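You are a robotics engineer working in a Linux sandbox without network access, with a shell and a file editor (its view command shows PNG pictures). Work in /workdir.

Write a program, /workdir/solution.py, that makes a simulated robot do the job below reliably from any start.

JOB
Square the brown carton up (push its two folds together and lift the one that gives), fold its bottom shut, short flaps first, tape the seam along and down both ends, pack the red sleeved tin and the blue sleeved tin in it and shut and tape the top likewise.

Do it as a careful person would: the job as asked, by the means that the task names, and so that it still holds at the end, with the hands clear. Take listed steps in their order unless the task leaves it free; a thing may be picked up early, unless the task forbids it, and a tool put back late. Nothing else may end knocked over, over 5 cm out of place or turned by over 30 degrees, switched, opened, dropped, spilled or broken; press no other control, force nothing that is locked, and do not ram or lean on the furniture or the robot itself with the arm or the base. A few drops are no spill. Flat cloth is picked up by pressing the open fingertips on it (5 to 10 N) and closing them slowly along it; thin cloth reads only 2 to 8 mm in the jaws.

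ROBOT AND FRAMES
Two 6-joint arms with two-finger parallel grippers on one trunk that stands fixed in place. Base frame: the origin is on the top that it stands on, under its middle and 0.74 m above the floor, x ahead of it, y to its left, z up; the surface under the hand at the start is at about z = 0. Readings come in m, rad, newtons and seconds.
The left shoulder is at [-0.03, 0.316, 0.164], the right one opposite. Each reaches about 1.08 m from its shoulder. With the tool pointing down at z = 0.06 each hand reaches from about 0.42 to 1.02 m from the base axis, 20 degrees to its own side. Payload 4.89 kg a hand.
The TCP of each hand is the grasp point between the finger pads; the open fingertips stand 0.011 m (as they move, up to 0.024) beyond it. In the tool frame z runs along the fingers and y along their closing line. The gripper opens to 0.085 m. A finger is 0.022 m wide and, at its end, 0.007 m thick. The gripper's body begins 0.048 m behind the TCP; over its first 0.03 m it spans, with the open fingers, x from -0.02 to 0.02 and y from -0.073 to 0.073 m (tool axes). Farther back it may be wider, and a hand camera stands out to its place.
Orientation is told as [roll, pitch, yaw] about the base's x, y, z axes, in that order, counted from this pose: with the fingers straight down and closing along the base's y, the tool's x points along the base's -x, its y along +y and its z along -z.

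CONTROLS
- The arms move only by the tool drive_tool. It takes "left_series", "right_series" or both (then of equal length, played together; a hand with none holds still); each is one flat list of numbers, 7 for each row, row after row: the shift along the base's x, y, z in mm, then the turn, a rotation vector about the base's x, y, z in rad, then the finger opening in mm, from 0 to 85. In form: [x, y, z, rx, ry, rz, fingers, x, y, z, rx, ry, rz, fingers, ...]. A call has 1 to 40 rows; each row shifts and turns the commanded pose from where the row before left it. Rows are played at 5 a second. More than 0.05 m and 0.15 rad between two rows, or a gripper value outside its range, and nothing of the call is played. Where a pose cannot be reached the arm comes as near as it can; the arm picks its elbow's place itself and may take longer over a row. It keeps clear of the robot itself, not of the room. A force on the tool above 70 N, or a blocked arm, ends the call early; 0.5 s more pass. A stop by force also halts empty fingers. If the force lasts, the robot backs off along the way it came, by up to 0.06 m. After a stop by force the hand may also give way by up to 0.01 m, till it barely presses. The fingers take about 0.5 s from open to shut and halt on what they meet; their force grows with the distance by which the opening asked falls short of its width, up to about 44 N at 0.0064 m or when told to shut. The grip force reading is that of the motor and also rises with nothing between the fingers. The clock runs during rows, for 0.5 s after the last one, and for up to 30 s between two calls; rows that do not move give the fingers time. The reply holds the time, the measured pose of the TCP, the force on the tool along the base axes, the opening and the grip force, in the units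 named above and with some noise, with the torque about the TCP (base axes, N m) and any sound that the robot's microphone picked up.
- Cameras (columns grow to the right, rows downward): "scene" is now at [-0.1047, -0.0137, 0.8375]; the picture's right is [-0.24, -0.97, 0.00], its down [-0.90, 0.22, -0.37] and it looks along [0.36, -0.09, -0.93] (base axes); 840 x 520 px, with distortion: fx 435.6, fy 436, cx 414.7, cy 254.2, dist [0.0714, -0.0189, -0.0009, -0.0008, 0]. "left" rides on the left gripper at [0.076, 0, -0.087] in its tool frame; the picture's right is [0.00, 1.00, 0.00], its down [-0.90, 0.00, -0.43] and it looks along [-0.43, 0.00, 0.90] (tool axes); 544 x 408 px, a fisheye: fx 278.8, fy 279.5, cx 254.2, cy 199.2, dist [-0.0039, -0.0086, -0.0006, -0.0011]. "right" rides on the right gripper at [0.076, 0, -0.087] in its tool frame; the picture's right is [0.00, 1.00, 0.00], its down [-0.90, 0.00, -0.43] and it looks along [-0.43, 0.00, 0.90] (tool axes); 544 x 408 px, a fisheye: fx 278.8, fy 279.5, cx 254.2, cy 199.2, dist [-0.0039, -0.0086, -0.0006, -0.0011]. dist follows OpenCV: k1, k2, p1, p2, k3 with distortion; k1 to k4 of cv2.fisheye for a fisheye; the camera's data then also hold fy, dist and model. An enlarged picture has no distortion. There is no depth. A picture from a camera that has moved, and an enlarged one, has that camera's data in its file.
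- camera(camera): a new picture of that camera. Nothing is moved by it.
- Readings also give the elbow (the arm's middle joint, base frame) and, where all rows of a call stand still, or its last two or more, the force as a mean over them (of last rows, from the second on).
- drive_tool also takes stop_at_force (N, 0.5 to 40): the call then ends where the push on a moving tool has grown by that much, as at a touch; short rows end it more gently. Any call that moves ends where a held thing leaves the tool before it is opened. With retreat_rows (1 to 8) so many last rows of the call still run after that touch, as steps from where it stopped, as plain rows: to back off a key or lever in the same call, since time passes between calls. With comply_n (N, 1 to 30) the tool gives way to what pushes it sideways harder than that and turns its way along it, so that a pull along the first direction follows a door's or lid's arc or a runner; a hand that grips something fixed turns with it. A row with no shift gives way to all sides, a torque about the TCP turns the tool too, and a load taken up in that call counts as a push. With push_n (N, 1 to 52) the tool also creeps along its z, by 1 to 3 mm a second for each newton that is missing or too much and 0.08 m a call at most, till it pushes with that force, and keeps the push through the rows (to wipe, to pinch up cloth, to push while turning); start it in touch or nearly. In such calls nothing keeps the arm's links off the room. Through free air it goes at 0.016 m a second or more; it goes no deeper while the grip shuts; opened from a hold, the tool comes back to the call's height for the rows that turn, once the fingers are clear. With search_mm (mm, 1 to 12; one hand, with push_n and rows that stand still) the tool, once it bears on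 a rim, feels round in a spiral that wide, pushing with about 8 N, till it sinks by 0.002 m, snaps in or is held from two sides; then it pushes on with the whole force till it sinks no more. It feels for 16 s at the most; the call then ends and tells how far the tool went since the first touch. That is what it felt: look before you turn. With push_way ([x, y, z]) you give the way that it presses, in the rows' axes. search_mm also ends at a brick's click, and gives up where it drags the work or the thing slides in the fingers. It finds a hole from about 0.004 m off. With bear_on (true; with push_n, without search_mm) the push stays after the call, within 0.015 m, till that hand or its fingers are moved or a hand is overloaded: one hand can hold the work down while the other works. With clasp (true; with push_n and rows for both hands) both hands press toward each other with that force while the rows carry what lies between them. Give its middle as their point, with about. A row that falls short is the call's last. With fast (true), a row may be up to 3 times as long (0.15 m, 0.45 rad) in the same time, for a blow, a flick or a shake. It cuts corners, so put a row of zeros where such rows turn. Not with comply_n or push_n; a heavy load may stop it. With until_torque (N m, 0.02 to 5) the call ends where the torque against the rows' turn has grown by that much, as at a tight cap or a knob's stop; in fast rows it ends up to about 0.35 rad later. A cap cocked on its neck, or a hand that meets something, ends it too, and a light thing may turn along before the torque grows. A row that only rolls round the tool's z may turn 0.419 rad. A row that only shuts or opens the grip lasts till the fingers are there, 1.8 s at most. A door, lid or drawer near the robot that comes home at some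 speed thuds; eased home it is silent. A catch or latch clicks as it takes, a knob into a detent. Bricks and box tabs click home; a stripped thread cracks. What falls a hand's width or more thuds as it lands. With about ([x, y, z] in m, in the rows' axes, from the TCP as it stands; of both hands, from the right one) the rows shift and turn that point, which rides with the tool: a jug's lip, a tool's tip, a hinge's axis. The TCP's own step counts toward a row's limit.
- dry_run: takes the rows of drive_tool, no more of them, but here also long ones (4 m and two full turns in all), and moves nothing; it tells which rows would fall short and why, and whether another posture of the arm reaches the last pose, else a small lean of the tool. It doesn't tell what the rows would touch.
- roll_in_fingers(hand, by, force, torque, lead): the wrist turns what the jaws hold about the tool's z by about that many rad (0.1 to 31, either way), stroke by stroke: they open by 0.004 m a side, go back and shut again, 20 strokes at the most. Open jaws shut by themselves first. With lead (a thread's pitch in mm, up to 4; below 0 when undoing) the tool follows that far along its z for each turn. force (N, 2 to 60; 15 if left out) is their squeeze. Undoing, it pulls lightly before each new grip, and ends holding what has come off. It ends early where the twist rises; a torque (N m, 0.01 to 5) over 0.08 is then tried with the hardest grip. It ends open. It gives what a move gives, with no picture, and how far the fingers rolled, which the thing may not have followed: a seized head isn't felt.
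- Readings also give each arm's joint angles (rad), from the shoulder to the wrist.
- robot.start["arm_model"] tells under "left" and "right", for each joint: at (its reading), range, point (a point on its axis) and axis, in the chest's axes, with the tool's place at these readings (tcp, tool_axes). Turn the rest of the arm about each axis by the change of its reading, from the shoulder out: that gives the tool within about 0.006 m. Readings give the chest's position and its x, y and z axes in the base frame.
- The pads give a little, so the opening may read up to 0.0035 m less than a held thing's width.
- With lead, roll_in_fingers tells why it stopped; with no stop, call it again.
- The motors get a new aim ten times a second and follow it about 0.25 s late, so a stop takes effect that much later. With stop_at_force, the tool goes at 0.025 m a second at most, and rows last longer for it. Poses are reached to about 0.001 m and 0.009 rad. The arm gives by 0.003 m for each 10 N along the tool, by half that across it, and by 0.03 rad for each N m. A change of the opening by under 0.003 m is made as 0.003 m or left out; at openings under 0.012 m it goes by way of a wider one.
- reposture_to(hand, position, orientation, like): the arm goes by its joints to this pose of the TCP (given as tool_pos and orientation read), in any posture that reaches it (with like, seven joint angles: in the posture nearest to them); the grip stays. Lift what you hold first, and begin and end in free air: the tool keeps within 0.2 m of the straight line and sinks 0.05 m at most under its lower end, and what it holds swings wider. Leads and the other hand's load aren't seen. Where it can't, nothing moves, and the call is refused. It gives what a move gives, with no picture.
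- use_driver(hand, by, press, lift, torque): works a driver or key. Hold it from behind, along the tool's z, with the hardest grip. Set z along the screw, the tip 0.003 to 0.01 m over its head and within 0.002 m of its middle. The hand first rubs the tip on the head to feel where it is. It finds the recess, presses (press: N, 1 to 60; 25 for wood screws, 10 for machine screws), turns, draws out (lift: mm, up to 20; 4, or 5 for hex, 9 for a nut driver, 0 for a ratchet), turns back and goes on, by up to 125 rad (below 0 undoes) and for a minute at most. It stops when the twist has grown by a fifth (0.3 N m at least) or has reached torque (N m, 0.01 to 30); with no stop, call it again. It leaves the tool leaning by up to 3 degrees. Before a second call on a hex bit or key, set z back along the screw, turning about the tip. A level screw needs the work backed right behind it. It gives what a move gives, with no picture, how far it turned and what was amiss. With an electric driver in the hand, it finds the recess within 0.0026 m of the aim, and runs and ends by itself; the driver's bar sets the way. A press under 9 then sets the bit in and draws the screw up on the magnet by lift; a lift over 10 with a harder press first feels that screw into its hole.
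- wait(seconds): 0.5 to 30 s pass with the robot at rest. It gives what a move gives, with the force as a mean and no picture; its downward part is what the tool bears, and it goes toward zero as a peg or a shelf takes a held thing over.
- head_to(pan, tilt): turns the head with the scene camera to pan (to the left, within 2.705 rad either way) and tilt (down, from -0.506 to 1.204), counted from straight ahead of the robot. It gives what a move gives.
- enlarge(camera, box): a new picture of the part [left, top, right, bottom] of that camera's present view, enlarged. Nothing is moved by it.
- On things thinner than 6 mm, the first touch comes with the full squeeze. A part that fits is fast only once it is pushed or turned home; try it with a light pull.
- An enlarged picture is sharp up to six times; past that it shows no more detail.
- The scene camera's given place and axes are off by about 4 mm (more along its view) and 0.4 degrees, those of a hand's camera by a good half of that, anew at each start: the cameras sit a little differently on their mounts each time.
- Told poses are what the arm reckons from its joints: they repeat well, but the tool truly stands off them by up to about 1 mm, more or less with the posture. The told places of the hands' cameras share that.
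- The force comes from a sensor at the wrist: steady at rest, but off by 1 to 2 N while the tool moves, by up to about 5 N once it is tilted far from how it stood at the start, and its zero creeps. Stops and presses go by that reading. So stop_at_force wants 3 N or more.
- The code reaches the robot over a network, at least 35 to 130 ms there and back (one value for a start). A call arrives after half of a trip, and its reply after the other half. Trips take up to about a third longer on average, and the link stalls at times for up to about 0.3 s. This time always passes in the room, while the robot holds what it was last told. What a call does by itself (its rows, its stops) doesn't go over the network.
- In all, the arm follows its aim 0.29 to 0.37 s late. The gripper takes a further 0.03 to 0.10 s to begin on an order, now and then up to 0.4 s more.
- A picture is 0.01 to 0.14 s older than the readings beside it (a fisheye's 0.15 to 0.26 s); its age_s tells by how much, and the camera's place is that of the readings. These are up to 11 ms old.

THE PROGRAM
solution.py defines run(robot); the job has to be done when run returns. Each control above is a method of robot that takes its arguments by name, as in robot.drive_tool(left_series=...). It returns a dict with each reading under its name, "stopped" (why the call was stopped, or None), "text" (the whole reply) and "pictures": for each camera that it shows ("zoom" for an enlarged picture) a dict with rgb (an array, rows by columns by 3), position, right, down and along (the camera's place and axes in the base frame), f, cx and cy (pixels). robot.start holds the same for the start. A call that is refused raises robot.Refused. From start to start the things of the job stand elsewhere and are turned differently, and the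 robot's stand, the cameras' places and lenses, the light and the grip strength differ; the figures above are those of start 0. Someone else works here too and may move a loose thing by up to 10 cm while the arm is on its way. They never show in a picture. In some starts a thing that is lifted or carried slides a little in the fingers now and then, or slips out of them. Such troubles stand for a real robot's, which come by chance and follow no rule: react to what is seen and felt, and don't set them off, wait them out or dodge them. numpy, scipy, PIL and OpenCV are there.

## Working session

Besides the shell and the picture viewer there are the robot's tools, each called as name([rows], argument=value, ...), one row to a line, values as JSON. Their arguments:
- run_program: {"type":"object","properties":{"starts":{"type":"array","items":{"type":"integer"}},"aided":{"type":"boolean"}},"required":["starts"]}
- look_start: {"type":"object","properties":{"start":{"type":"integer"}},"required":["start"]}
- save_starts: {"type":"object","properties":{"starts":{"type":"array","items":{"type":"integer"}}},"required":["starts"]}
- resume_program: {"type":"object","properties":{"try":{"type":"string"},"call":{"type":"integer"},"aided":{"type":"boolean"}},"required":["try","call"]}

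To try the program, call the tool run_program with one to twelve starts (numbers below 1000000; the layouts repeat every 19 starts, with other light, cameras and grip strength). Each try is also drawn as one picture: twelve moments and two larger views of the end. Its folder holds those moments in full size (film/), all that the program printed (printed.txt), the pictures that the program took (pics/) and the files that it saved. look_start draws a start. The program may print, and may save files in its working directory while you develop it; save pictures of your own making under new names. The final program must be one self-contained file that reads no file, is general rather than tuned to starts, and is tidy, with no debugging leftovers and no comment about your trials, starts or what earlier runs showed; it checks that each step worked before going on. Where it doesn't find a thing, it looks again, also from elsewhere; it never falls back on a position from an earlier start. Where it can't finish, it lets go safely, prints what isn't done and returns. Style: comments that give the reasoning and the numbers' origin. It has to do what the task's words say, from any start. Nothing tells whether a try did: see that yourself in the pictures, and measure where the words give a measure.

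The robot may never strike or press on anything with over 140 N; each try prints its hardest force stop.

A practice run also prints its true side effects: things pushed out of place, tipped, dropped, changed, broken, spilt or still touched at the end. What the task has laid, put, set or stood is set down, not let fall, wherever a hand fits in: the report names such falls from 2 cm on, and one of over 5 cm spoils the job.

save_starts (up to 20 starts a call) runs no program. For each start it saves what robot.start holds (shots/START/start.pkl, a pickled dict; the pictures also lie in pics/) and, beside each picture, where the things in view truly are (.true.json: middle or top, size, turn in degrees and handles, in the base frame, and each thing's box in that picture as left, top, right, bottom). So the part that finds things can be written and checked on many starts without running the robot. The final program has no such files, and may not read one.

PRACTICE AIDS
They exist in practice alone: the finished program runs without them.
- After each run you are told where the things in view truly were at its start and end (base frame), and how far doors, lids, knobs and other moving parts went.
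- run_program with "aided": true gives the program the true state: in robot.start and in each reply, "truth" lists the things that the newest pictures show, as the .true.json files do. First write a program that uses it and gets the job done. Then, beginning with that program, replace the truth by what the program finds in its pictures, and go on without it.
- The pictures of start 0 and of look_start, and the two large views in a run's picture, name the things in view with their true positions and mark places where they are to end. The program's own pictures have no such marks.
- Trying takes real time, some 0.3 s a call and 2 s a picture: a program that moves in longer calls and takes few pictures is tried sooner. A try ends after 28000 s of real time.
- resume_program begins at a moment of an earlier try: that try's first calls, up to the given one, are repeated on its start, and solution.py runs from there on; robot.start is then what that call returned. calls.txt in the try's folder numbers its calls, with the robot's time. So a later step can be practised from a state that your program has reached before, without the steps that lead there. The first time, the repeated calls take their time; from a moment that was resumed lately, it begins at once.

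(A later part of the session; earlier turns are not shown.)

```bash
cd /workdir; cat > /tmp/e083.py <<'E'
exec(open('/tmp/ed1.py').read())
f='e_job.py'
cut(f,'''        The left one does so between the arms;''','''    def grid(''','''        The left one does so between the arms. The right one works in front of its base and tapes towards
        itself; the left hand then only just reaches the box, which has to be turned between folding and taping.
        """
        self.worker, self.helper, self.taping_grip = arm, self.cell.other(arm), TAPING_GRIPS[arm.side]
        self.area, self.reverse, self.swivel = (0 * Z, 0, 0) if arm is self.left else (np.array([0.08, -0.44, 0]), 180, 20)

    def for_taping(self, frame):
        """From where the box's flaps are folded, where it is taped."""
        return shifted(frame, np.array([[0, 0, -self.swivel]]))[0]

''')
sub(f,"self.taping_turn","self.reverse",0)
cut(f,'''    def taping_site(self, gun):''','''        free = self.floor_room(sites, footprint(-0.125''','''    def folding_site(self, gun):
        """Where the box is to stand, and all moves made there.

        For taping the seam has to lie about diagonal, so that the worker has the gun at its own side.
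        """
        sites, grip = self.grid(sweep(0.26, 0.365, 0.015), sweep(-0.2, 0.01, 0.015), (45, 35, 55)), self.taping_grip
''')
sub(f,'''            with self.supposing(box=upside_down(site).roofed()):
                return [*self.closing(upside_down(site)), *self.closing(Box(site, (-1,))), self.handing_over(gun, gun, self.right, NO_LOAD)]

        return self.best(sites[order[room[order] > 0]], moves_of, "to tape the box", 50)
''','''            with self.supposing(box=upside_down(self.for_taping(site)).roofed()):
                return [*self.closing(upside_down(site)), *self.closing(Box(site, (-1,))), self.handing_over(gun, gun, self.right, NO_LOAD)]

        return self.best(sites[order[room[order] > 0]] @ on_table(0, 0, self.swivel), moves_of, "to tape the box", 50)
''')
sub(f,"and the moves from the taping site and back.","and the moves from the folding site and back.")
sub(f,"*self.rolling(upside_down(site, (-1,)), Y, 0, place), self.steering(Box(second[0].way, (-1,)), site)]","*self.rolling(upside_down(self.for_taping(site), (-1,)), Y, 0, place),\n                    self.steering(Box(second[0].way, (-1,)), site)]")
sub(f,'''        moves = [*self.taping(box), *self.short_folding(box), *self.long_folding(box)]
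''','''        turned = box.but(frame=self.for_taping(box.frame))
        moves = [*self.taping(turned), *self.short_folding(box), *self.long_folding(box)]
        moves += self.rolling(box, Y, 0, turned.frame) if self.swivel else []
''')
sub(f,'''        def shutting(outward):
            hinge, found = outward * INNER[1] + Z * (top - CARD), []
            for lean, aside, camera in product((35, 25, 45), (0, 20, -20), (outward, -outward, X, -X)):
''','''        def shutting(outward, along=0, leans=(35, 25, 45), asides=(0, 20, -20)):
            hinge, found = outward * INNER[1] + X * along + Z * (top - CARD), []
            for lean, aside, camera in product(leans, asides, (outward, -outward, X, -X)):
''')
sub(f,'''            return pinch, hold, right, self.cell.choose(self.left, shutting(Y), SHUT, work="box", beside=right.balls[-4:])
''','''            # In front of the right arm's base, that arm lies over the other flap, all but its far end.
            lefts = shutting(Y) if self.worker is self.left else shutting(Y, 0.06, (15, 25), (50, 40))
            return pinch, hold, right, self.cell.choose(self.left, lefts, SHUT, work="box", beside=right.balls[-4:])
''')
sub(f,"plan.taping_site(gun)","plan.folding_site(gun)",2)
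sub(f,"taping_site","folding_site",0)
sub(f,"the taping site","the folding site",0)
cut(f,"    def box_is_placed(self, moves_of):","        cell.begin(move)\n        self.check_in_place()\n        self.pinch",'''    def box_is_placed(self, moves_of, site):
        ground = self.box.ground()
        return is_near(ground, site(), 0.025, 10) and self.will_do(ground, site(), lambda: moves_of(self.box))

    def steer(self, site):
        """Slide the standing box to a site by a flap. If none stands up, or no hand has room for that, clasp it."""
        cell, box, goal = self.cell, self.box, site()
        try:
            move = self.plan.steering(box, goal)
        except Trouble:
            with suppress(Trouble):
                pair = self.plan.rolling(box, Y, 0, goal)
                return self.clasp(pair)
            goal = blend(box.ground(), goal, 0.5)
            move = self.plan.steering(box, goal)
''')
E
python /tmp/e083.py; grep -n "def shifted" -A8 src/a_geo.py; grep -n "def steer" -B5 -A24 src/e_job.py | tail -32
```

```text
90:def shifted(frame, steps):
91-    """A pose moved over the table by each step: x, y, and a turn about its own middle."""
92-    frames = np.repeat(frame[None], len(steps), 0)
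93-    frames[:, :3, :3] = Rotation.from_rotvec(np.radians(steps[:, 2:]) * Z).as_matrix() @ frame[:3, :3]
94-    frames[:, :2, 3] += steps[:, :2]
95-    return frames
96-
97-
98-def drawn_back(tool, distance):
443-                found.append(Move([raised(inside, 0.06), inside, out, inside, raised(inside, 0.06)]))
--
814-
815-    def box_is_placed(self, moves_of, site):
816-        ground = self.box.ground()
817-        return is_near(ground, site(), 0.025, 10) and self.will_do(ground, site(), lambda: moves_of(self.box))
818-
819:    def steer(self, site):
820-        """Slide the standing box to a site by a flap. If none stands up, or no hand has room for that, clasp it."""
821-        cell, box, goal = self.cell, self.box, site()
822-        try:
823-            move = self.plan.steering(box, goal)
824-        except Trouble:
825-            with suppress(Trouble):
826-                pair = self.plan.rolling(box, Y, 0, goal)
827-                return self.clasp(pair)
828-            goal = blend(box.ground(), goal, 0.5)
829-            move = self.plan.steering(box, goal)
830-        cell.begin(move)
831-        self.check_in_place()
832-        self.pinch(move)
833-        self.set_box(box.but(frame=goal @ inverse(box.ground()) @ box.frame), box)
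834-        cell.play([move], 2, -1, 0.01, 0.06)
835-        cell.grip(move.arm, 0.02)
836-        cell.play([move], -1, None, 0.02)
837-
838-    def pinch(self, move):
839-        """Go to a move's second pose and grip a flap there; in two steps, so that the box is not jerked."""
840-        self.cell.play([move], 1, 2, 0.008, guard=6)
841-        self.cell.grip(move.arm, 0.012)
842-        self.cell.grip(move.arm, SHUT)
843-        if not 0.001 < move.arm.width < 0.007:
```

```bash
cd /workdir; wc -l src/*; cat /tmp/ed1.py; grep -n "taping_site\|folding_site\|placed_for\|box_is_placed\|def steer\|for_taping" -r src dev/*.py | head -80
```

```text
   256 src/a_geo.py
   396 src/b_arm.py
   141 src/c_things.py
   550 src/d_see.py
  1153 src/e_job.py
  2496 total
import re
def sub(f,a,b,n=1):
    p='/workdir/src/'+f; s=open(p).read()
    assert s.count(a)>=1,(f,a[:70]); assert n==0 or s.count(a)==n,(f,s.count(a),a[:70])
    open(p,'w').write(s.replace(a,b))
def cut(f,a,b,new):
    """replace from the start of a up to (not including) b"""
    p='/workdir/src/'+f; s=open(p).read(); assert s.count(a)==1,(f,s.count(a),a[:60]); i=s.index(a); j=s.index(b,i+1) if b else len(s)
    open(p,'w').write(s[:i]+new+s[j:])
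src/e_job.py:129:    def for_taping(self, frame):
src/e_job.py:230:    def folding_site(self, gun):
src/e_job.py:245:            with self.supposing(box=upside_down(self.for_taping(site)).roofed()):
src/e_job.py:259:            return [*first, *second, *self.rolling(upside_down(self.for_taping(site), (-1,)), Y, 0, place),
src/e_job.py:268:    def squaring_site(self, flat, folding_site, others=()):
src/e_job.py:282:        cost = [0.3 * norm(end[:3, 3] - folding_site[:3, 3]) + 0.1 * abs(slide) + 0.04 * (site is not flat)
src/e_job.py:290:                rolls = self.rolling(box, X, -1, half_way(box, folding_site))
src/e_job.py:292:                return [fixed, giving, *rolls, self.steering(Box(rolls[0].way), folding_site)]
src/e_job.py:301:        turned = box.but(frame=self.for_taping(box.frame))
src/e_job.py:419:    def steering(self, box, site):
src/e_job.py:562:        self.squaring_site = self.rolling_site = self.folding_site = self.turning_site = self.sense = None
src/e_job.py:707:            spots = self.plan.tin_spots(name, self.places[name], self.folding_site, self.reserved[name])
src/e_job.py:774:                self.folding_site, taping = plan.folding_site(gun)
src/e_job.py:777:                self.folding_site, taping = plan.folding_site(gun)
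src/e_job.py:778:            (self.turning_site, self.sense), turning = plan.turning_site(self.folding_site)
src/e_job.py:779:            (self.squaring_site, slide), squaring = plan.squaring_site(flat, self.folding_site, plan.squaring_sites())
src/e_job.py:782:                (self.squaring_site, slide), squaring = plan.squaring_site(flat, self.folding_site, nearby)
src/e_job.py:785:            with plan.supposing(box=upside_down(self.folding_site).roofed()):
src/e_job.py:797:        return self.box or self.will_do(flat, self.squaring_site, lambda: self.plan.squaring_site(flat, self.folding_site)[1])
src/e_job.py:815:    def box_is_placed(self, moves_of, site):
src/e_job.py:819:    def steer(self, site):
src/e_job.py:852:        slide = 0 if self.box else self.plan.squaring_site(flat, self.folding_site)[0][1]   # a carton that has stayed half open is finished where it is
src/e_job.py:919:        self.roll(X, -1, self.rolling_site.frame, half_way(self.rolling_site, self.folding_site))
src/e_job.py:1092:        def placed_for(moves_of):
src/e_job.py:1093:            return partial(self.box_is_placed, moves_of), self.steer
src/e_job.py:1096:            return [(f"fold the {name}'s short flaps", tins, gun_aside, placed_for(self.plan.closing),
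src/e_job.py:1098:                    (f"fold the {name}'s long flaps", tins, gun_aside, placed_for(self.plan.long_folding),
src/e_job.py:1100:                    (f"tape the {name}", tins, placed_for(self.plan.taping), (self.gun_is_at_hand, self.fetch_gun),
src/e_job.py:1104:            return (f"pack the {name}", tins, gun_aside, placed_for(lambda box: [self.plan.packing(box, corner)]), *stages,
dev/kmock.py:121:            cache='/tmp/plan%d.pkl'%k; keys='taping_site turning_site sense squaring_site rolling_site reserved'.split()
dev/kmock.py:126:                out+=' W%s S%s T%s%+d %.0fs'%(P(job.taping_site),P(job.squaring_site)+P(job.rolling_site.frame)[1:2],P(job.turning_site),job.sense,time.time()-t0)
dev/spy.py:115:            if k==1: log('  sites W',_mm(job.taping_site),'T',_mm(job.turning_site),job.sense,'S',_mm(job.squaring_site),_mm(job.rolling_site.frame))
```

```bash
cd /workdir; sed -n 1,560p src/e_job.py
```

```text
# ------------------------------------------------------------------------------------------ plans

def tin_grip(lean, camera, at=0):
    """The tool in a tin's frame: across it and leant along it. The pads bear on its rim alone, so they reach well below that."""
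    return pose([at, 0, 2 * TIN[2] - 0.01], leaning(X, lean, camera * X))


def gun_grip(lean, camera, at):
    """The tool in the gun's frame: across the handle, leant towards the nose."""
    return pose([at, HANDLE_LINE, 0.032], leaning(X, lean, camera * X))


# The gun's handle lies too near the right arm's base for an upright hand, so that hand leans over the
# roll, the farther back the more it leans. For taping a hand comes from behind the handle; the right
# one's last joint has the range for that only with its camera underneath.
TAPING_GRIPS = {"left": gun_grip(-44, 1, -0.05), "right": gun_grip(-44, -1, -0.062)}
GUN_GRIPS = [gun_grip(lean, camera, at) for lean, at in ((22, -0.054), (30, -0.058), (12, -0.05), (0, -0.045), (40, -0.07), (-22, -0.05))
             for camera in (1, -1)] + [TAPING_GRIPS["left"]]
PACKING_GRIPS = [tin_grip(10 * end, end, -0.015 * end) for end in (1, -1)]   # one grip, from either end
TIN_GRIPS = [tin_grip(lean, camera, 0.025 * lean / 45) for lean in (0, 15, -15, 30, -30, 45, -45) for camera in (1, -1)]
HIGH_GRIPS = [raised(grip, 0.014) for grip in TIN_GRIPS]   # for a tin that has fallen among other things
JAWS = {"gun": 0.05, **{name: OPEN for name in TINS}}   # the opening with which the hand comes
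APPROACH = 0.08   # a grip is lined up from this far back, where the hand's camera sees the thing whole

LEG = 0.05        # how far the tape goes down each end wall, as the leaflet draws it
START_TILT, END_TILT, CUT_TILT = 5, 50, 36


def lined_up(tool, grip):
    """The tool before a grip. For taping the left hand is at the end of its reach and leant far, so it comes straight down."""
    return raised(tool, APPROACH) if is_near(grip, TAPING_GRIPS["left"], 0.02, 15) else drawn_back(tool, APPROACH)


def reaching(place, grip):
    """The tool lined up before a grip, at it, and lifted."""
    return [lined_up(place @ grip, grip), place @ grip, raised(place @ grip, 0.05)]


def gun_pose(along, height, tilt):
    """In the box's ground frame, the gun with its roller's middle there, its handle tilted ahead of upright."""
    nose, roll_side = -Z * cos(tilt) - X * sin(tilt), Z * sin(tilt) - X * cos(tilt)
    return placed(ROLLER, np.array([along, 0, height]), np.column_stack([nose, roll_side, np.cross(nose, roll_side)]))


def fold_edge(flat, lean, side, along, height):
    """A half open hand beside a fold, touching it with the fingertips' inner edges only.

    Flat finger faces would pinch both layers of card and lock the fold.
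    """
    rotation = leaning(side * X, lean, side * X)
    return flat @ touching(np.array([along, 0, height]), rotation, 0.05, -side * X)


def fixed_fold_hand(flat, gap, height=0.004, lean=10):
    return fold_edge(flat, lean, -1, FIXED_FOLD - gap, height)


def giving_fold_hand(flat, angle, gap, lift):
    """The hand at the fold that gives, when the narrow wall under it stands at this angle."""
    return fold_edge(flat, 15, 1, INNER[0] + 2 * INNER[1] * cos(angle) + gap, CARD + 2 * INNER[1] * sin(angle) + lift)


def lying_box(flat):
    return Box(flat @ pose(0 * Z, turn(X, -90)))


def flap_hand(ground, hinge, outward, rotation, angle, radius=0.055):
    """Shut fingertips on the outside of a flap that is folded in by this angle."""
    push = -outward * cos(angle) - Z * sin(angle)
    point = hinge + (Z * cos(angle) - outward * sin(angle)) * radius - push * CARD
    return ground @ touching(point, rotation, SHUT, push)


def corner_grips(*ends):
    """In a long flap's frame, pinches on its corners, leant so far that the gripper's links stay beyond the box's end."""
    return [pose([end * (INNER[0] - 0.012), CARD / 2, 0.05], leaning(end * X, lean, camera * X))
            for end, lean, camera in product(ends, (62, 55, 70), (1, -1))]


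def least_room(*moves):
    return min(move.room for move in moves)


def is_at(place, site):
    """Near enough for the moves that were planned for a site to have room still."""
    return is_near(place, site, 0.008, 3.5)


def shift_to(box, axis, goal):
    """The shift over the table (x, y, yaw) that lines a box's own axis up with that of a pose."""
    return np.array([*(goal - box.frame)[:2, 3], wrapped(heading(goal[:3, :3] @ axis) - heading(box.frame[:3, :3] @ axis), 180)])


def half_way(box, site):
    return pose((site - box.frame)[:3, 3] / 2) @ box.frame


def upside_down(site, shut=()):
    return Box(site @ pose(0 * Z, turn(X, 180)), shut)


def swept(*moves):
    """All balls of the arms and of what they move, along these moves."""
    return np.vstack([part.reshape(-1, 4) for move in moves for part in (move.balls, move.moved)])


def clear_of(reserved, name, places):
    """For each place, how far a loose thing there is from the reserved balls, which have 1 cm to spare."""
    return (map_value(map_of(reserved), apply(places, BALLS[name][:, :3])) - BALLS[name][:, 3]).min(-1) + 0.01


class Planner:
    """Chooses places on the table and the hands' moves. Nothing here moves the robot."""

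    def __init__(self, cell):
        self.cell = cell
        self.left, self.right = cell.arms
        self.give_work_to(self.left)

    def give_work_to(self, arm):
        """Have this arm tape and pack, and the other one hold the box.

        The left one does so between the arms. The right one works in front of its base and tapes towards
        itself; the left hand then only just reaches the box, which has to be turned between folding and taping.
        """
        self.worker, self.helper, self.taping_grip = arm, self.cell.other(arm), TAPING_GRIPS[arm.side]
        self.area, self.reverse, self.swivel = (0 * Z, 0, 0) if arm is self.left else (np.array([0.08, -0.44, 0]), 180, 20)

    def for_taping(self, frame):
        """From where the box's flaps are folded, where it is taped."""
        return shifted(frame, np.array([[0, 0, -self.swivel]]))[0]

    def grid(self, *ranges):
        """Places on the table at all these x, y and yaws; x and y count from the worker's area."""
        return np.array([on_table(*self.area + place) for place in product(*ranges)])

    @contextmanager
    def supposing(self, without=(), **blocks):
        """For a while, reckon with these blocks too, and without those named."""
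        kept = self.cell.blocks
        self.cell.blocks = {name: part for name, part in {**kept, **blocks}.items() if name not in without}
        try:
            yield
        finally:
            self.cell.blocks = kept

    def floor_room(self, frames, balls, skip=()):
        """For each pose, the least room of these balls, laid out from it."""
        return in_parts(lambda part: self.cell.room_at(laid_out(part, balls), skip).min(-1), frames, 1000)

    def moving(self, move, frames, balls, name):
        """Count the room of the thing that a move takes through these poses toward the move's room."""
        room = self.floor_room(frames, balls, [name])
        move.moved, move.room = laid_out(frames, balls), min(move.room, room[np.argmax(room > 0):].min())   # it may start in touch
        if move.room <= 0 or room.min() < min(room[0] - 0.003, 0):
            raise Trouble(f"no room to move the {name}")

    @staticmethod
    def best(candidates, moves_of, what, count=25):
        """The first candidate whose moves have room enough, else the roomiest of the first so many; and its moves."""
        found = []
        for candidate in candidates[:count]:
            with suppress(Trouble):
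                found.append((candidate, moves_of(candidate)))
                if least_room(*found[-1][1]) > ENOUGH:
                    break
        if not found:
            raise Trouble(f"no room {what}")
        return max(found, key=lambda result: least_room(*result[1]))

    # ---- places

    def carrying(self, arms, name, place, grips, spots):
        """The move that takes a loose thing to one of the spots by one of the grips, earlier ones by preference."""
        return self.cell.choose_arm(arms, [Move(reaching(place, grip) + reaching(spot, grip), (spot, grip)) for spot in spots for grip in grips], JAWS[name], name)

    def handling(self, arm, name, spots, grip):
        """For each spot, an arm's room to take a loose thing from there, or to set it down."""
        poses = np.array(spots)[:, None] @ reaching(np.eye(4), grip)
        room = arm.solve(poses)[1].all(1) * 1.0
        for part, load in (poses[:, 2:], load_of(name, grip)), (poses[:, :2], NO_LOAD):
            room[room > 0] = np.minimum(room[room > 0], self.cell.rate(arm, list(map(Move, part[room > 0])), JAWS[name], load, name))
        return room

    def parking(self, name, spots, grips, reserved):
        """Those spots for a loose thing from which the worker can take it, the best first, and their rooms.

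        The thing had better be clear of the `reserved` balls, though the arms may find other moves.
        """
        room = self.floor_room(spots, BALLS[name], [name])
        spots, room = spots[room > 0.008], room[room > 0.008]
        clear = clear_of(reserved, name, spots)
        merit = np.minimum(room, PLENTY) + np.minimum(clear, PLENTY) - np.linspace(0, 0.006, len(spots))
        order = np.argsort(-merit)[:5000]
        handy = np.max([self.handling(self.worker, name, spots[order], grip) for grip in grips], 0)
        ranks = [k for k in np.argsort(-merit[order] - 2 * np.minimum(handy, PLENTY)) if handy[k] > 0.004]
        return spots[order][ranks], np.minimum(handy, np.minimum(room, clear)[order])[ranks]

    def tin_spots(self, name, place, site, reserved):
        """Where a tin can wait until it is packed; none if it can stay."""
        spots = self.grid(sweep(-0.04, 0.56, 0.012), sweep(-0.2 if self.worker is self.left else -0.5, 0.35, 0.012), (0, 45, 90, 135))
        spots = spots[np.argsort(norm(spots[:, :3, 3] - place[:3, 3]), kind="stable")]
        with self.supposing(without=["carton"], box=Box(site, (-1,)).solid()):
            if any(self.parking(name, place[None], PACKING_GRIPS, reserved)[1] > ENOUGH):
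                return []
            spots = self.parking(name, spots, PACKING_GRIPS, reserved)[0]
        if not len(spots):
            raise Trouble(f"no free spot for the {name}")
        return [spot @ on_table(0, 0, yaw) for spot in spots[:12] for yaw in (0, 180)]

    def handing_over(self, place, home, arm, reserved):
        """An arm's move that lays the gun where the worker can take it for taping, and the right hand to take it home."""
        spots = self.grid(sweep(0.13, 0.43, 0.015), sweep(-0.52, -0.16, 0.015), np.arange(100, 320, 10) + self.reverse)
        spots, rooms = self.parking("gun", spots, [self.taping_grip], reserved)
        spots, rooms = spots[rooms > 0][:120], rooms[rooms > 0][:120]
        there, back = ([Move(reaching(end, grip) + reaching(spot, grip), (spot, grip)) for spot in spots for grip in GUN_GRIPS] for end in (place, home))
        rooms = np.minimum(rooms, self.cell.rate(self.right, back, JAWS["gun"], work="gun").reshape(-1, len(GUN_GRIPS)).max(1))
        rooms = np.minimum(np.repeat(rooms, len(GUN_GRIPS)), self.cell.rate(arm, there, JAWS["gun"], work="gun"))
        if not (rooms > 0).any():
            raise Trouble("no spot to pass the gun from hand to hand")
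        move = there[self.cell.merit(rooms).argmax()]
        move.room, move.moved = rooms[there.index(move)], laid_out(move.way[0], GUN_BALLS)
        return move

    def fetching(self, place, home, reserved):
        """The same by either arm, and if it can be to a spot clear of the reserved balls, where the gun may stay."""
        ways = list(product((self.right, self.left), (reserved, NO_LOAD)))
        return self.best(ways, lambda way: [self.handing_over(place, home, *way)], "to fetch the gun")[1][0]

    def folding_site(self, gun):
        """Where the box is to stand, and all moves made there.

        For taping the seam has to lie about diagonal, so that the worker has the gun at its own side.
        """
        sites, grip = self.grid(sweep(0.26, 0.365, 0.015), sweep(-0.2, 0.01, 0.015), (45, 35, 55)), self.taping_grip
        free = self.floor_room(sites, footprint(-0.125, 0.125, OUTER[1]))
        sites, free = sites[free > 0.01], free[free > 0.01]
        moves = [Move(self.taping_outline(upside_down(site), grip) + self.taping_outline(Box(site, (-1,)), grip)) for site in sites]
        with self.supposing(without=["gun"]):
            room = np.minimum(self.cell.rate(self.worker, moves, HANDLE_WIDTH, load_of("gun", grip)), free)
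        cost = [0.03 * norm((table_place(site) - self.area - [0.29, 0, 45]) * [1, 0.7, 0.003]) for site in sites]
        order = np.argsort(cost - np.minimum(room, PLENTY))

        def moves_of(site):
            with self.supposing(box=upside_down(self.for_taping(site)).roofed()):
                return [*self.closing(upside_down(site)), *self.closing(Box(site, (-1,))), self.handing_over(gun, gun, self.right, NO_LOAD)]

        return self.best(sites[order[room[order] > 0]] @ on_table(0, 0, self.swivel), moves_of, "to tape the box", 50)

    def turning_site(self, site):
        """Where the box is to be turned over and which way round, and the moves from the folding site and back."""
        places = self.grid(sweep(0.21, 0.33, 0.03), sweep(-0.2, 0.04, 0.04), (25, 5))
        places = sorted(places[self.floor_room(places, footprint(-0.14, 0.14, OUTER[1])) > 0.015], key=lambda place: apart(place, site)[0])

        def moves_of(candidate):
            place, sense = candidate
            first = self.rolling(upside_down(place, (-1,)), Y, sense, place)
            second = self.rolling(Box(first[0].way, (-1,)), Y, sense, place)
            return [*first, *second, *self.rolling(upside_down(self.for_taping(site), (-1,)), Y, 0, place),
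                    self.steering(Box(second[0].way, (-1,)), site)]

        return self.best(list(product([site, *places], (1, -1))), moves_of, "to turn the box over", 150)

    def squaring_sites(self):
        sites = self.grid(sweep(0.18, 0.33, 0.015), sweep(-0.24, 0.14, 0.02), (-90, -83, -76, -68, -60, -100))
        return sites[self.floor_room(sites, CARTON_POINTS, ["mounts"]) > 0.005]

    def squaring_site(self, flat, folding_site, others=()):
        """Whether the flat carton is to stay or lie at another site, how far it is to slide as it opens, and the moves up to the folding site."""
        candidates = list(product([flat, *others], (0, 0.04, -0.04, 0.08, -0.08, -0.12)))

        def arms_room(part):
            pairs = [self.squaring(*candidate) for candidate in part]
            with self.supposing(carton=[(np.array([giving.way for _, giving in pairs]), UPPER_WALL)]):
                return np.min([self.cell.rate(arm, moves, 0.05, work="carton") for arm, moves in zip(self.cell.arms, zip(*pairs))], 0)
< truncated lines 276-333 >
...e, goal) @ grip)
            return move.poses if self.cell.rate(arm, [move], HANDLE_WIDTH, work="gun")[0] > -0.004 else None

    def dragging(self, flat, site):
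        """One hand's move that slides the flat carton under two fingertips."""
        def clearance(places):
            return self.floor_room(shifted(np.eye(4), places), CARTON_POINTS, ["carton", "mounts"])[:, None]

        start, end = table_place(flat), table_place(site)
        end[2] = start[2] + wrapped(end[2] - start[2])
        corners, way = find_path(clearance, start, end, np.array([0.05, 0.05, 15]), 0.012), [flat]
        for a, b in zip(corners, corners[1:]):
            # The fingertips turn it only while it also slides, by 0.4 m a radian; in a tight turn they go round in circles.
            circles = max(0, int(np.ceil((0.4 * np.radians(abs(b - a)[2]) - norm((b - a)[:2])) / (2 * np.pi * 0.01))))
            for share in np.linspace(0, 1, max(5, 6 * circles)):
                angle = 360 * circles * share
                way.append(on_table(*a + (b - a) * share + 0.01 * (circles > 0) * (X * cos(angle) + Y * sin(angle))))
        way.append(site)

        holds = [touching(np.array([at, 0, 0.011]), leaning(X, lean, camera * X), OPEN, -Z)
                 for at in (0.04, 0, 0.09) for lean in (0, -15, 15, -30, 30) for camera in (1, -1)]
        return self.drawing("carton", way, holds, OPEN)

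    def freeing(self, name, place, grips):
        """One hand's move that slides a cornered thing under its shut fingertips to where one of the grips has room."""
        steps = [(far * cos(angle), far * sin(angle), 0) for far in (0.05, 0.08, 0.12, 0.18) for angle in range(0, 360, 30)]
        top = np.array([*BLOCKS[name][0][0][:2], LOOSE_HEIGHT])   # of the gun, that is its roll's hub
        holds = [touching(top, turn(Z, yaw) @ leaning(X, lean, camera * X), SHUT, -Z)
                 for lean in (15, 30, 45) for yaw in range(0, 360, 45) for camera in (1, -1)]

        def moves_of(goal):
            way = [blend(place, goal, share) for share in sweep(0, 1, 0.125)]
            taking, move = self.carrying(self.cell.arms, name, goal, grips, [goal]), self.drawing(name, way, holds, SHUT)
            self.moving(move, way, BALLS[name], name)
            return move, taking

        goals = shifted(place, np.array(steps))
        return self.best(goals[self.floor_room(goals, BALLS[name], [name]) > 0.005], moves_of, f"to get at the {name}", 48)[1][0]

    def drawing(self, name, way, holds, opening):
        """The move that presses on a thing by one of the holds and takes it along a way."""
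        moves = [Move([raised(way[0] @ hold, 0.06), *[place @ hold for place in way], raised(way[-1] @ hold, 0.06)], way[-1]) for hold in holds]
        return self.cell.choose_arm(self.cell.arms, moves, opening, name)

    def rolling(self, box, axis, sense, goal):
        """Both hands' moves that roll the clasped box a quarter turn about its own x or y axis.

        One hand's two fingertips turn it, the other's shut tips are the pivot. `sense` is 1, -1, or 0
        for no roll; meanwhile that axis goes over the table to line up with that of the pose `goal`.
        """
        # A box that is only shifted can be taken higher up, by steeper hands.
        middle, cones = (box.frame[:3, 3], (56, 48, 64)) if sense else (box.frame[:3, 3] + Z * 0.025, (64, 72, 78))
        half, about = OUTER @ axis, box.frame[:3, :3] @ axis
        leftward = about * np.sign(about[1])
        # The box is lifted, turned and set down. It may lag behind the hand, so it never sinks while it turns.
        shares = np.array([0, *sweep(0, 1, 1 / 12), 1])
        unrolled = shifted(box.frame, shares[:, None] * shift_to(box, axis, goal))
        frames = np.array([frame @ pose(0 * Z, turn(axis, 90 * sense * share)) for frame, share in zip(unrolled, shares)])
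        frames[:, 2, 3] -= [box.lowest(frame) for frame in frames]
        frames[1:-1, 2, 3] = np.maximum.accumulate(frames[1:-1, 2, 3]) + 0.012
        unrolled[:, 2, 3] = frames[:, 2, 3]

        def clasping(outward, cone, swing, opening):
            rotation = axes(-outward * cos(cone) - turn(leftward, swing) @ Z * sin(cone), outward)
            tool = touching(middle + outward * (half - 0.002), rotation, opening, -outward)   # 2 mm each make 5 N
            steps = (frames if opening else unrolled) @ inverse(box.frame)
            near, far = ([raised(step @ pose(outward * gap) @ tool, lift) for step in steps[[0, -1]]] for gap, lift in ((0.02, 0), (0.04, 0.02)))
            return Move([far[0], near[0], *steps @ tool, near[1], far[1]], frames[-1])

        pairs = []
        for turner in self.cell.arms:
            choices = []
            for arm, outward in ((self.left, leftward), (self.right, -leftward)):
                if arm is turner:   # it swings through a quarter turn, so it starts 45 degrees back
                    opening, swings = 0.06, np.array([0, 15, -15, 30, -30]) - 45 * sense * np.sign(about[1])
                else:
                    opening, swings = SHUT, (0, 25, -25, 50, -50)
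                choices += [[clasping(outward, cone, swing, opening) for cone in cones for swing in swings], opening]
            with self.supposing(box=carried(box.solid(), frames[np.pad(range(len(frames)), 2, "edge")] @ inverse(box.frame))), suppress(Trouble):
                pairs.append(self.cell.choose_pair(*choices, "box"))
        if not pairs:
            raise Trouble("the arms have no room to roll the box")
        pair = pairs[self.cell.merit(np.array([least_room(*pair) for pair in pairs])).argmax()]
        self.moving(pair[0], frames, box.points(), "box")
        return pair

    def steering(self, box, site):
        """One hand's move that slides the standing box to a site, holding it by an upper long flap."""
        ground, grips, folded = box.ground(), [], max(box.folded[2:]) > 20
        way, opening = [blend(ground, site, share) for share in sweep(0, 1, 0.25)], 0.03 if folded else 0.04
        rim = [pose([0, CARD / 2, FLAP - 0.012], leaning(X, lean, camera * X)) for lean in (0, 15, -15, 30, -30) for camera in (1, -1)]
        for crease, angle in map(box.long_flap, (1, -1)):
            grips += [inverse(ground) @ crease @ pose(0 * Z, turn(X, angle)) @ grip for grip in (corner_grips(1, -1) if folded else rim)]

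        def moves_of(arm):
            moves = [Move([drawn_back(ground @ grip, 0.06), *[place @ grip for place in way], drawn_back(site @ grip, 0.06)]) for grip in grips]
            return [self.cell.choose(arm, moves, opening, work="box")]

        with self.supposing(box=carried(box.blocks(), [ground, *way, site] @ inverse(ground))):
            move, = self.best(self.cell.arms, moves_of, "to take the box by a flap")[1]
        self.moving(move, way, footprint(-OUTER[0], OUTER[0], OUTER[1]), "box")
        return move

    def spreading(self, box):
        """Both hands' moves that bend a long flap outward each, from inside."""
        def moves(outward):
            found = []
            for lean, aside, camera in product((20, 10, 30), (0, 15, -15), (outward, -outward)):
                rotation = turn(Y, aside) @ leaning(outward, lean, camera)
                inside, out = (box.ground() @ touching(outward * far + Z * (box.top() + 0.05), rotation, SHUT, outward) for far in (0.05, 0.096))
                found.append(Move([raised(inside, 0.06), inside, out, inside, raised(inside, 0.06)]))
            return found

        with self.supposing(box=box.walls()):
            return self.cell.choose_pair(moves(Y), SHUT, moves(-Y), SHUT, "box")

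    def short_folding(self, box):
        """Both hands' moves that fold a short flap each, so that their pushes cancel."""
        ground, top = box.ground(), box.top()

        def moves(outward):
            hinge, found = outward * INNER[0] + Z * (top - 2 * CARD), []
            for lean, aside, camera in product((20, 10, 30), (0, 10, -10), (1, -1)):
                rotation = turn(X, aside) @ leaning(outward, lean, camera * outward)
                poses = [flap_hand(ground, hinge, outward, rotation, angle) for angle in (-20, *sweep(0, 120, 10), 90, 50)]
                found.append(Move([raised(poses[0], 0.05), *poses, raised(poses[-1], 0.06)]))
            return found

        with self.supposing(box=box.body(*[([0, side * INNER[1], top], [INNER[0], CARD, FLAP]) for side in (1, -1)])):
            return self.cell.choose_pair(moves(X), SHUT, moves(-X), SHUT, "box")

    def long_folding(self, box):
        """The moves that turn one long flap by its corner, hold the short ones down meanwhile, and shut each long one."""
        ground, top = box.ground(), box.top()

        def shutting(outward, along=0, leans=(35, 25, 45), asides=(0, 20, -20)):
            hinge, found = outward * INNER[1] + X * along + Z * (top - CARD), []
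            for lean, aside, camera in product(leans, asides, (outward, -outward, X, -X)):
                rotation = turn(Y, aside) @ leaning(outward, lean, camera)
                poses = [flap_hand(ground, hinge, outward, rotation, angle) for angle in (-20, *sweep(-5, 93, 10), 60, 30)]
                found.append(Move([pose(ground[:3, :3] @ outward * 0.03 + Z * 0.03) @ poses[0], *poses, raised(poses[-1], 0.06)]))
            return found

        (crease, folded), pinches = box.long_flap(1), []
        for grip in corner_grips(1):
            poses = [crease @ pose(0 * Z, turn(X, angle)) @ grip for angle in (*np.linspace(folded, 48, 7), 32, 18)]
            pinches.append(Move([drawn_back(poses[0], 0.06), *poses, drawn_back(poses[-1], 0.06)]))
        holds = [ground @ touching(np.array([0, -0.03, top - 2 * CARD]), leaning(-Y, lean, camera * Y), OPEN, -Z)
                 for lean, camera in product((0, 5), (-1, 1))]
        with self.supposing(box=box.body(*[([0, side * INNER[1], top], [INNER[0], CARD, FLAP]) for side in (1, -1)])):
            pinch, hold = self.cell.choose_pair(pinches, 0.03, [Move([raised(hold, 0.11), hold]) for hold in holds], OPEN, "box")
        with self.supposing(box=box.body()):
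            right = self.cell.choose(self.right, shutting(-Y), SHUT, work="box", beside=pinch.balls[-4:])
            # In front of the right arm's base, that arm lies over the other flap, all but its far end.
            lefts = shutting(Y) if self.worker is self.left else shutting(Y, 0.06, (15, 25), (50, 40))
            return pinch, hold, right, self.cell.choose(self.left, lefts, SHUT, work="box", beside=right.balls[-4:])

    def taping_frame(self, box):
        """The box's ground frame with x the way that the tape runs."""
        return box.ground() @ on_table(0, 0, self.reverse)

    def taping_outline(self, box, grip):
        """The tool's main poses in taping: five while a hand holds ahead of it, then five with that hand behind."""
        top = box.top()
        wall, over = OUTER[0] + ROLLER_RADIUS, top + ROLLER_RADIUS
        return [self.taping_frame(box) @ gun_pose(*where) @ grip for where in (
            (-wall - 0.03, top - LEG, START_TILT), (-wall, top - LEG, START_TILT), (-wall, top - 0.03, START_TILT),
            (-wall, over, START_TILT), (-0.07, over, START_TILT + 5), (0.06, over, 40), (wall, over, END_TILT),
            (wall, top - LEG, END_TILT), (wall, top - LEG, CUT_TILT), (wall + 0.03, top - LEG, CUT_TILT))]

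    def taping(self, box, grip=None):
        """The outline of the worker's move with the gun, and the helper's holds ahead of it and behind it."""
        grip = self.taping_grip if grip is None else grip

        def hold(beside, opening, *ranges):
            """The open hand across the seam, a fingertip on each long flap."""
            tools = [self.taping_frame(box) @ touching(np.array([at, 0, box.top()]), turn(Z, yaw) @ leaning(X, lean, camera * X), opening, -Z)
                     for at, yaw, lean, camera in product(*ranges, (1, -1))]
            return self.cell.choose(self.helper, [Move([raised(tool, 0.07), tool]) for tool in tools], opening, work="box", beside=beside)

        with self.supposing(without=["gun"], box=box.body()):
            taper = self.cell.choose(self.worker, [Move(self.taping_outline(box, grip))], HANDLE_WIDTH, load_of("gun", grip), "box")
            if self.helper is self.right:
                ahead = hold(taper.balls[:5], 0.065, (0.05, 0.07, 0.03), (-20, -35, 0, -50), (40, 25, 55, 10))
            else:   # the left hand reaches that far only when leant back towards its base
                ahead = hold(taper.balls[:5], OPEN, (0.05, 0.06), (-130, -125, -120), (55, 40, 65))
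            return taper, ahead, hold(taper.balls[5:], 0.065, (-0.075, -0.06), (180, 165, 195, 150, 210), (40, 25, 55, 10))

    def peeking(self, box):
        """A move of the left hand to where its camera sees the box's far end wall."""
        moves = [Move([box.ground() @ pose([out, 0, box.top() + up], leaning(X, lean, camera * X))])
                 for out, up, lean, camera in product((0.19, 0.16), (0.04, 0.08), (45, 30, 15), (1, -1))]
        return self.cell.choose(self.left, moves, self.left.opening)

    def packing(self, box, corner):
        """The worker's move that lays a tin lengthwise in one of two opposite corners, and then pushes it to the wall.

        The knuckles have only 7 mm to either side in the box (14 mm with shut fingers), so the hand goes
        in along its middle and then swings about them. Two fingers do not fit beside two tins, so the
        tins lie staggered and are held near their outer ends.
        """
        ground = box.ground() @ on_table(0, 0, 90 + 90 * corner)
        tool, rim = pose(Z * 2 * CARD) @ PACKING_GRIPS[0], box.top() - CARD + FLAP
        knuckles = drawn_back(tool, 0.095)[:3, 3]
        poses = [ground @ pose([-out, aside, height]) @ placed(knuckles, knuckles, turn(X, swing)) @ tool for out, aside, swing, height in (
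            (0.02, 0, 0, rim + 0.03), (0.02, 0, 0, 0.074), (0.035, 0.003, 11, 0.062), (0.035, 0.003, 11, 0.003),
            (0.02, -0.007, -12, 0.074), (0.02, -0.007, -12, 0.014), (0.02, 0.001, 5, 0.014))]
        with self.supposing(box=box.walls()):
            return self.cell.choose(self.worker, [Move(poses)], 2 * TIN[1], work="box")


# -------------------------------------------------------------------------------------------- job

TRIES = 6   # for each action of a step


class Job:
    """The steps of the job, and where the things are believed to be."""

    def __init__(self, robot):
        self.cell = Cell(robot)
        self.eyes, self.plan = Eyes(self.cell), Planner(self.cell)
        self.left, self.right = self.cell.arms
        self.places = {}       # of the things that lie on the table
        self.parked = {}       # where the tins are out of the way
        self.held = {}         # for a hand's side: the name of what it holds, its grip, and where that lay
        self.packed = set()
        self.box = None        # once the carton has been opened
```

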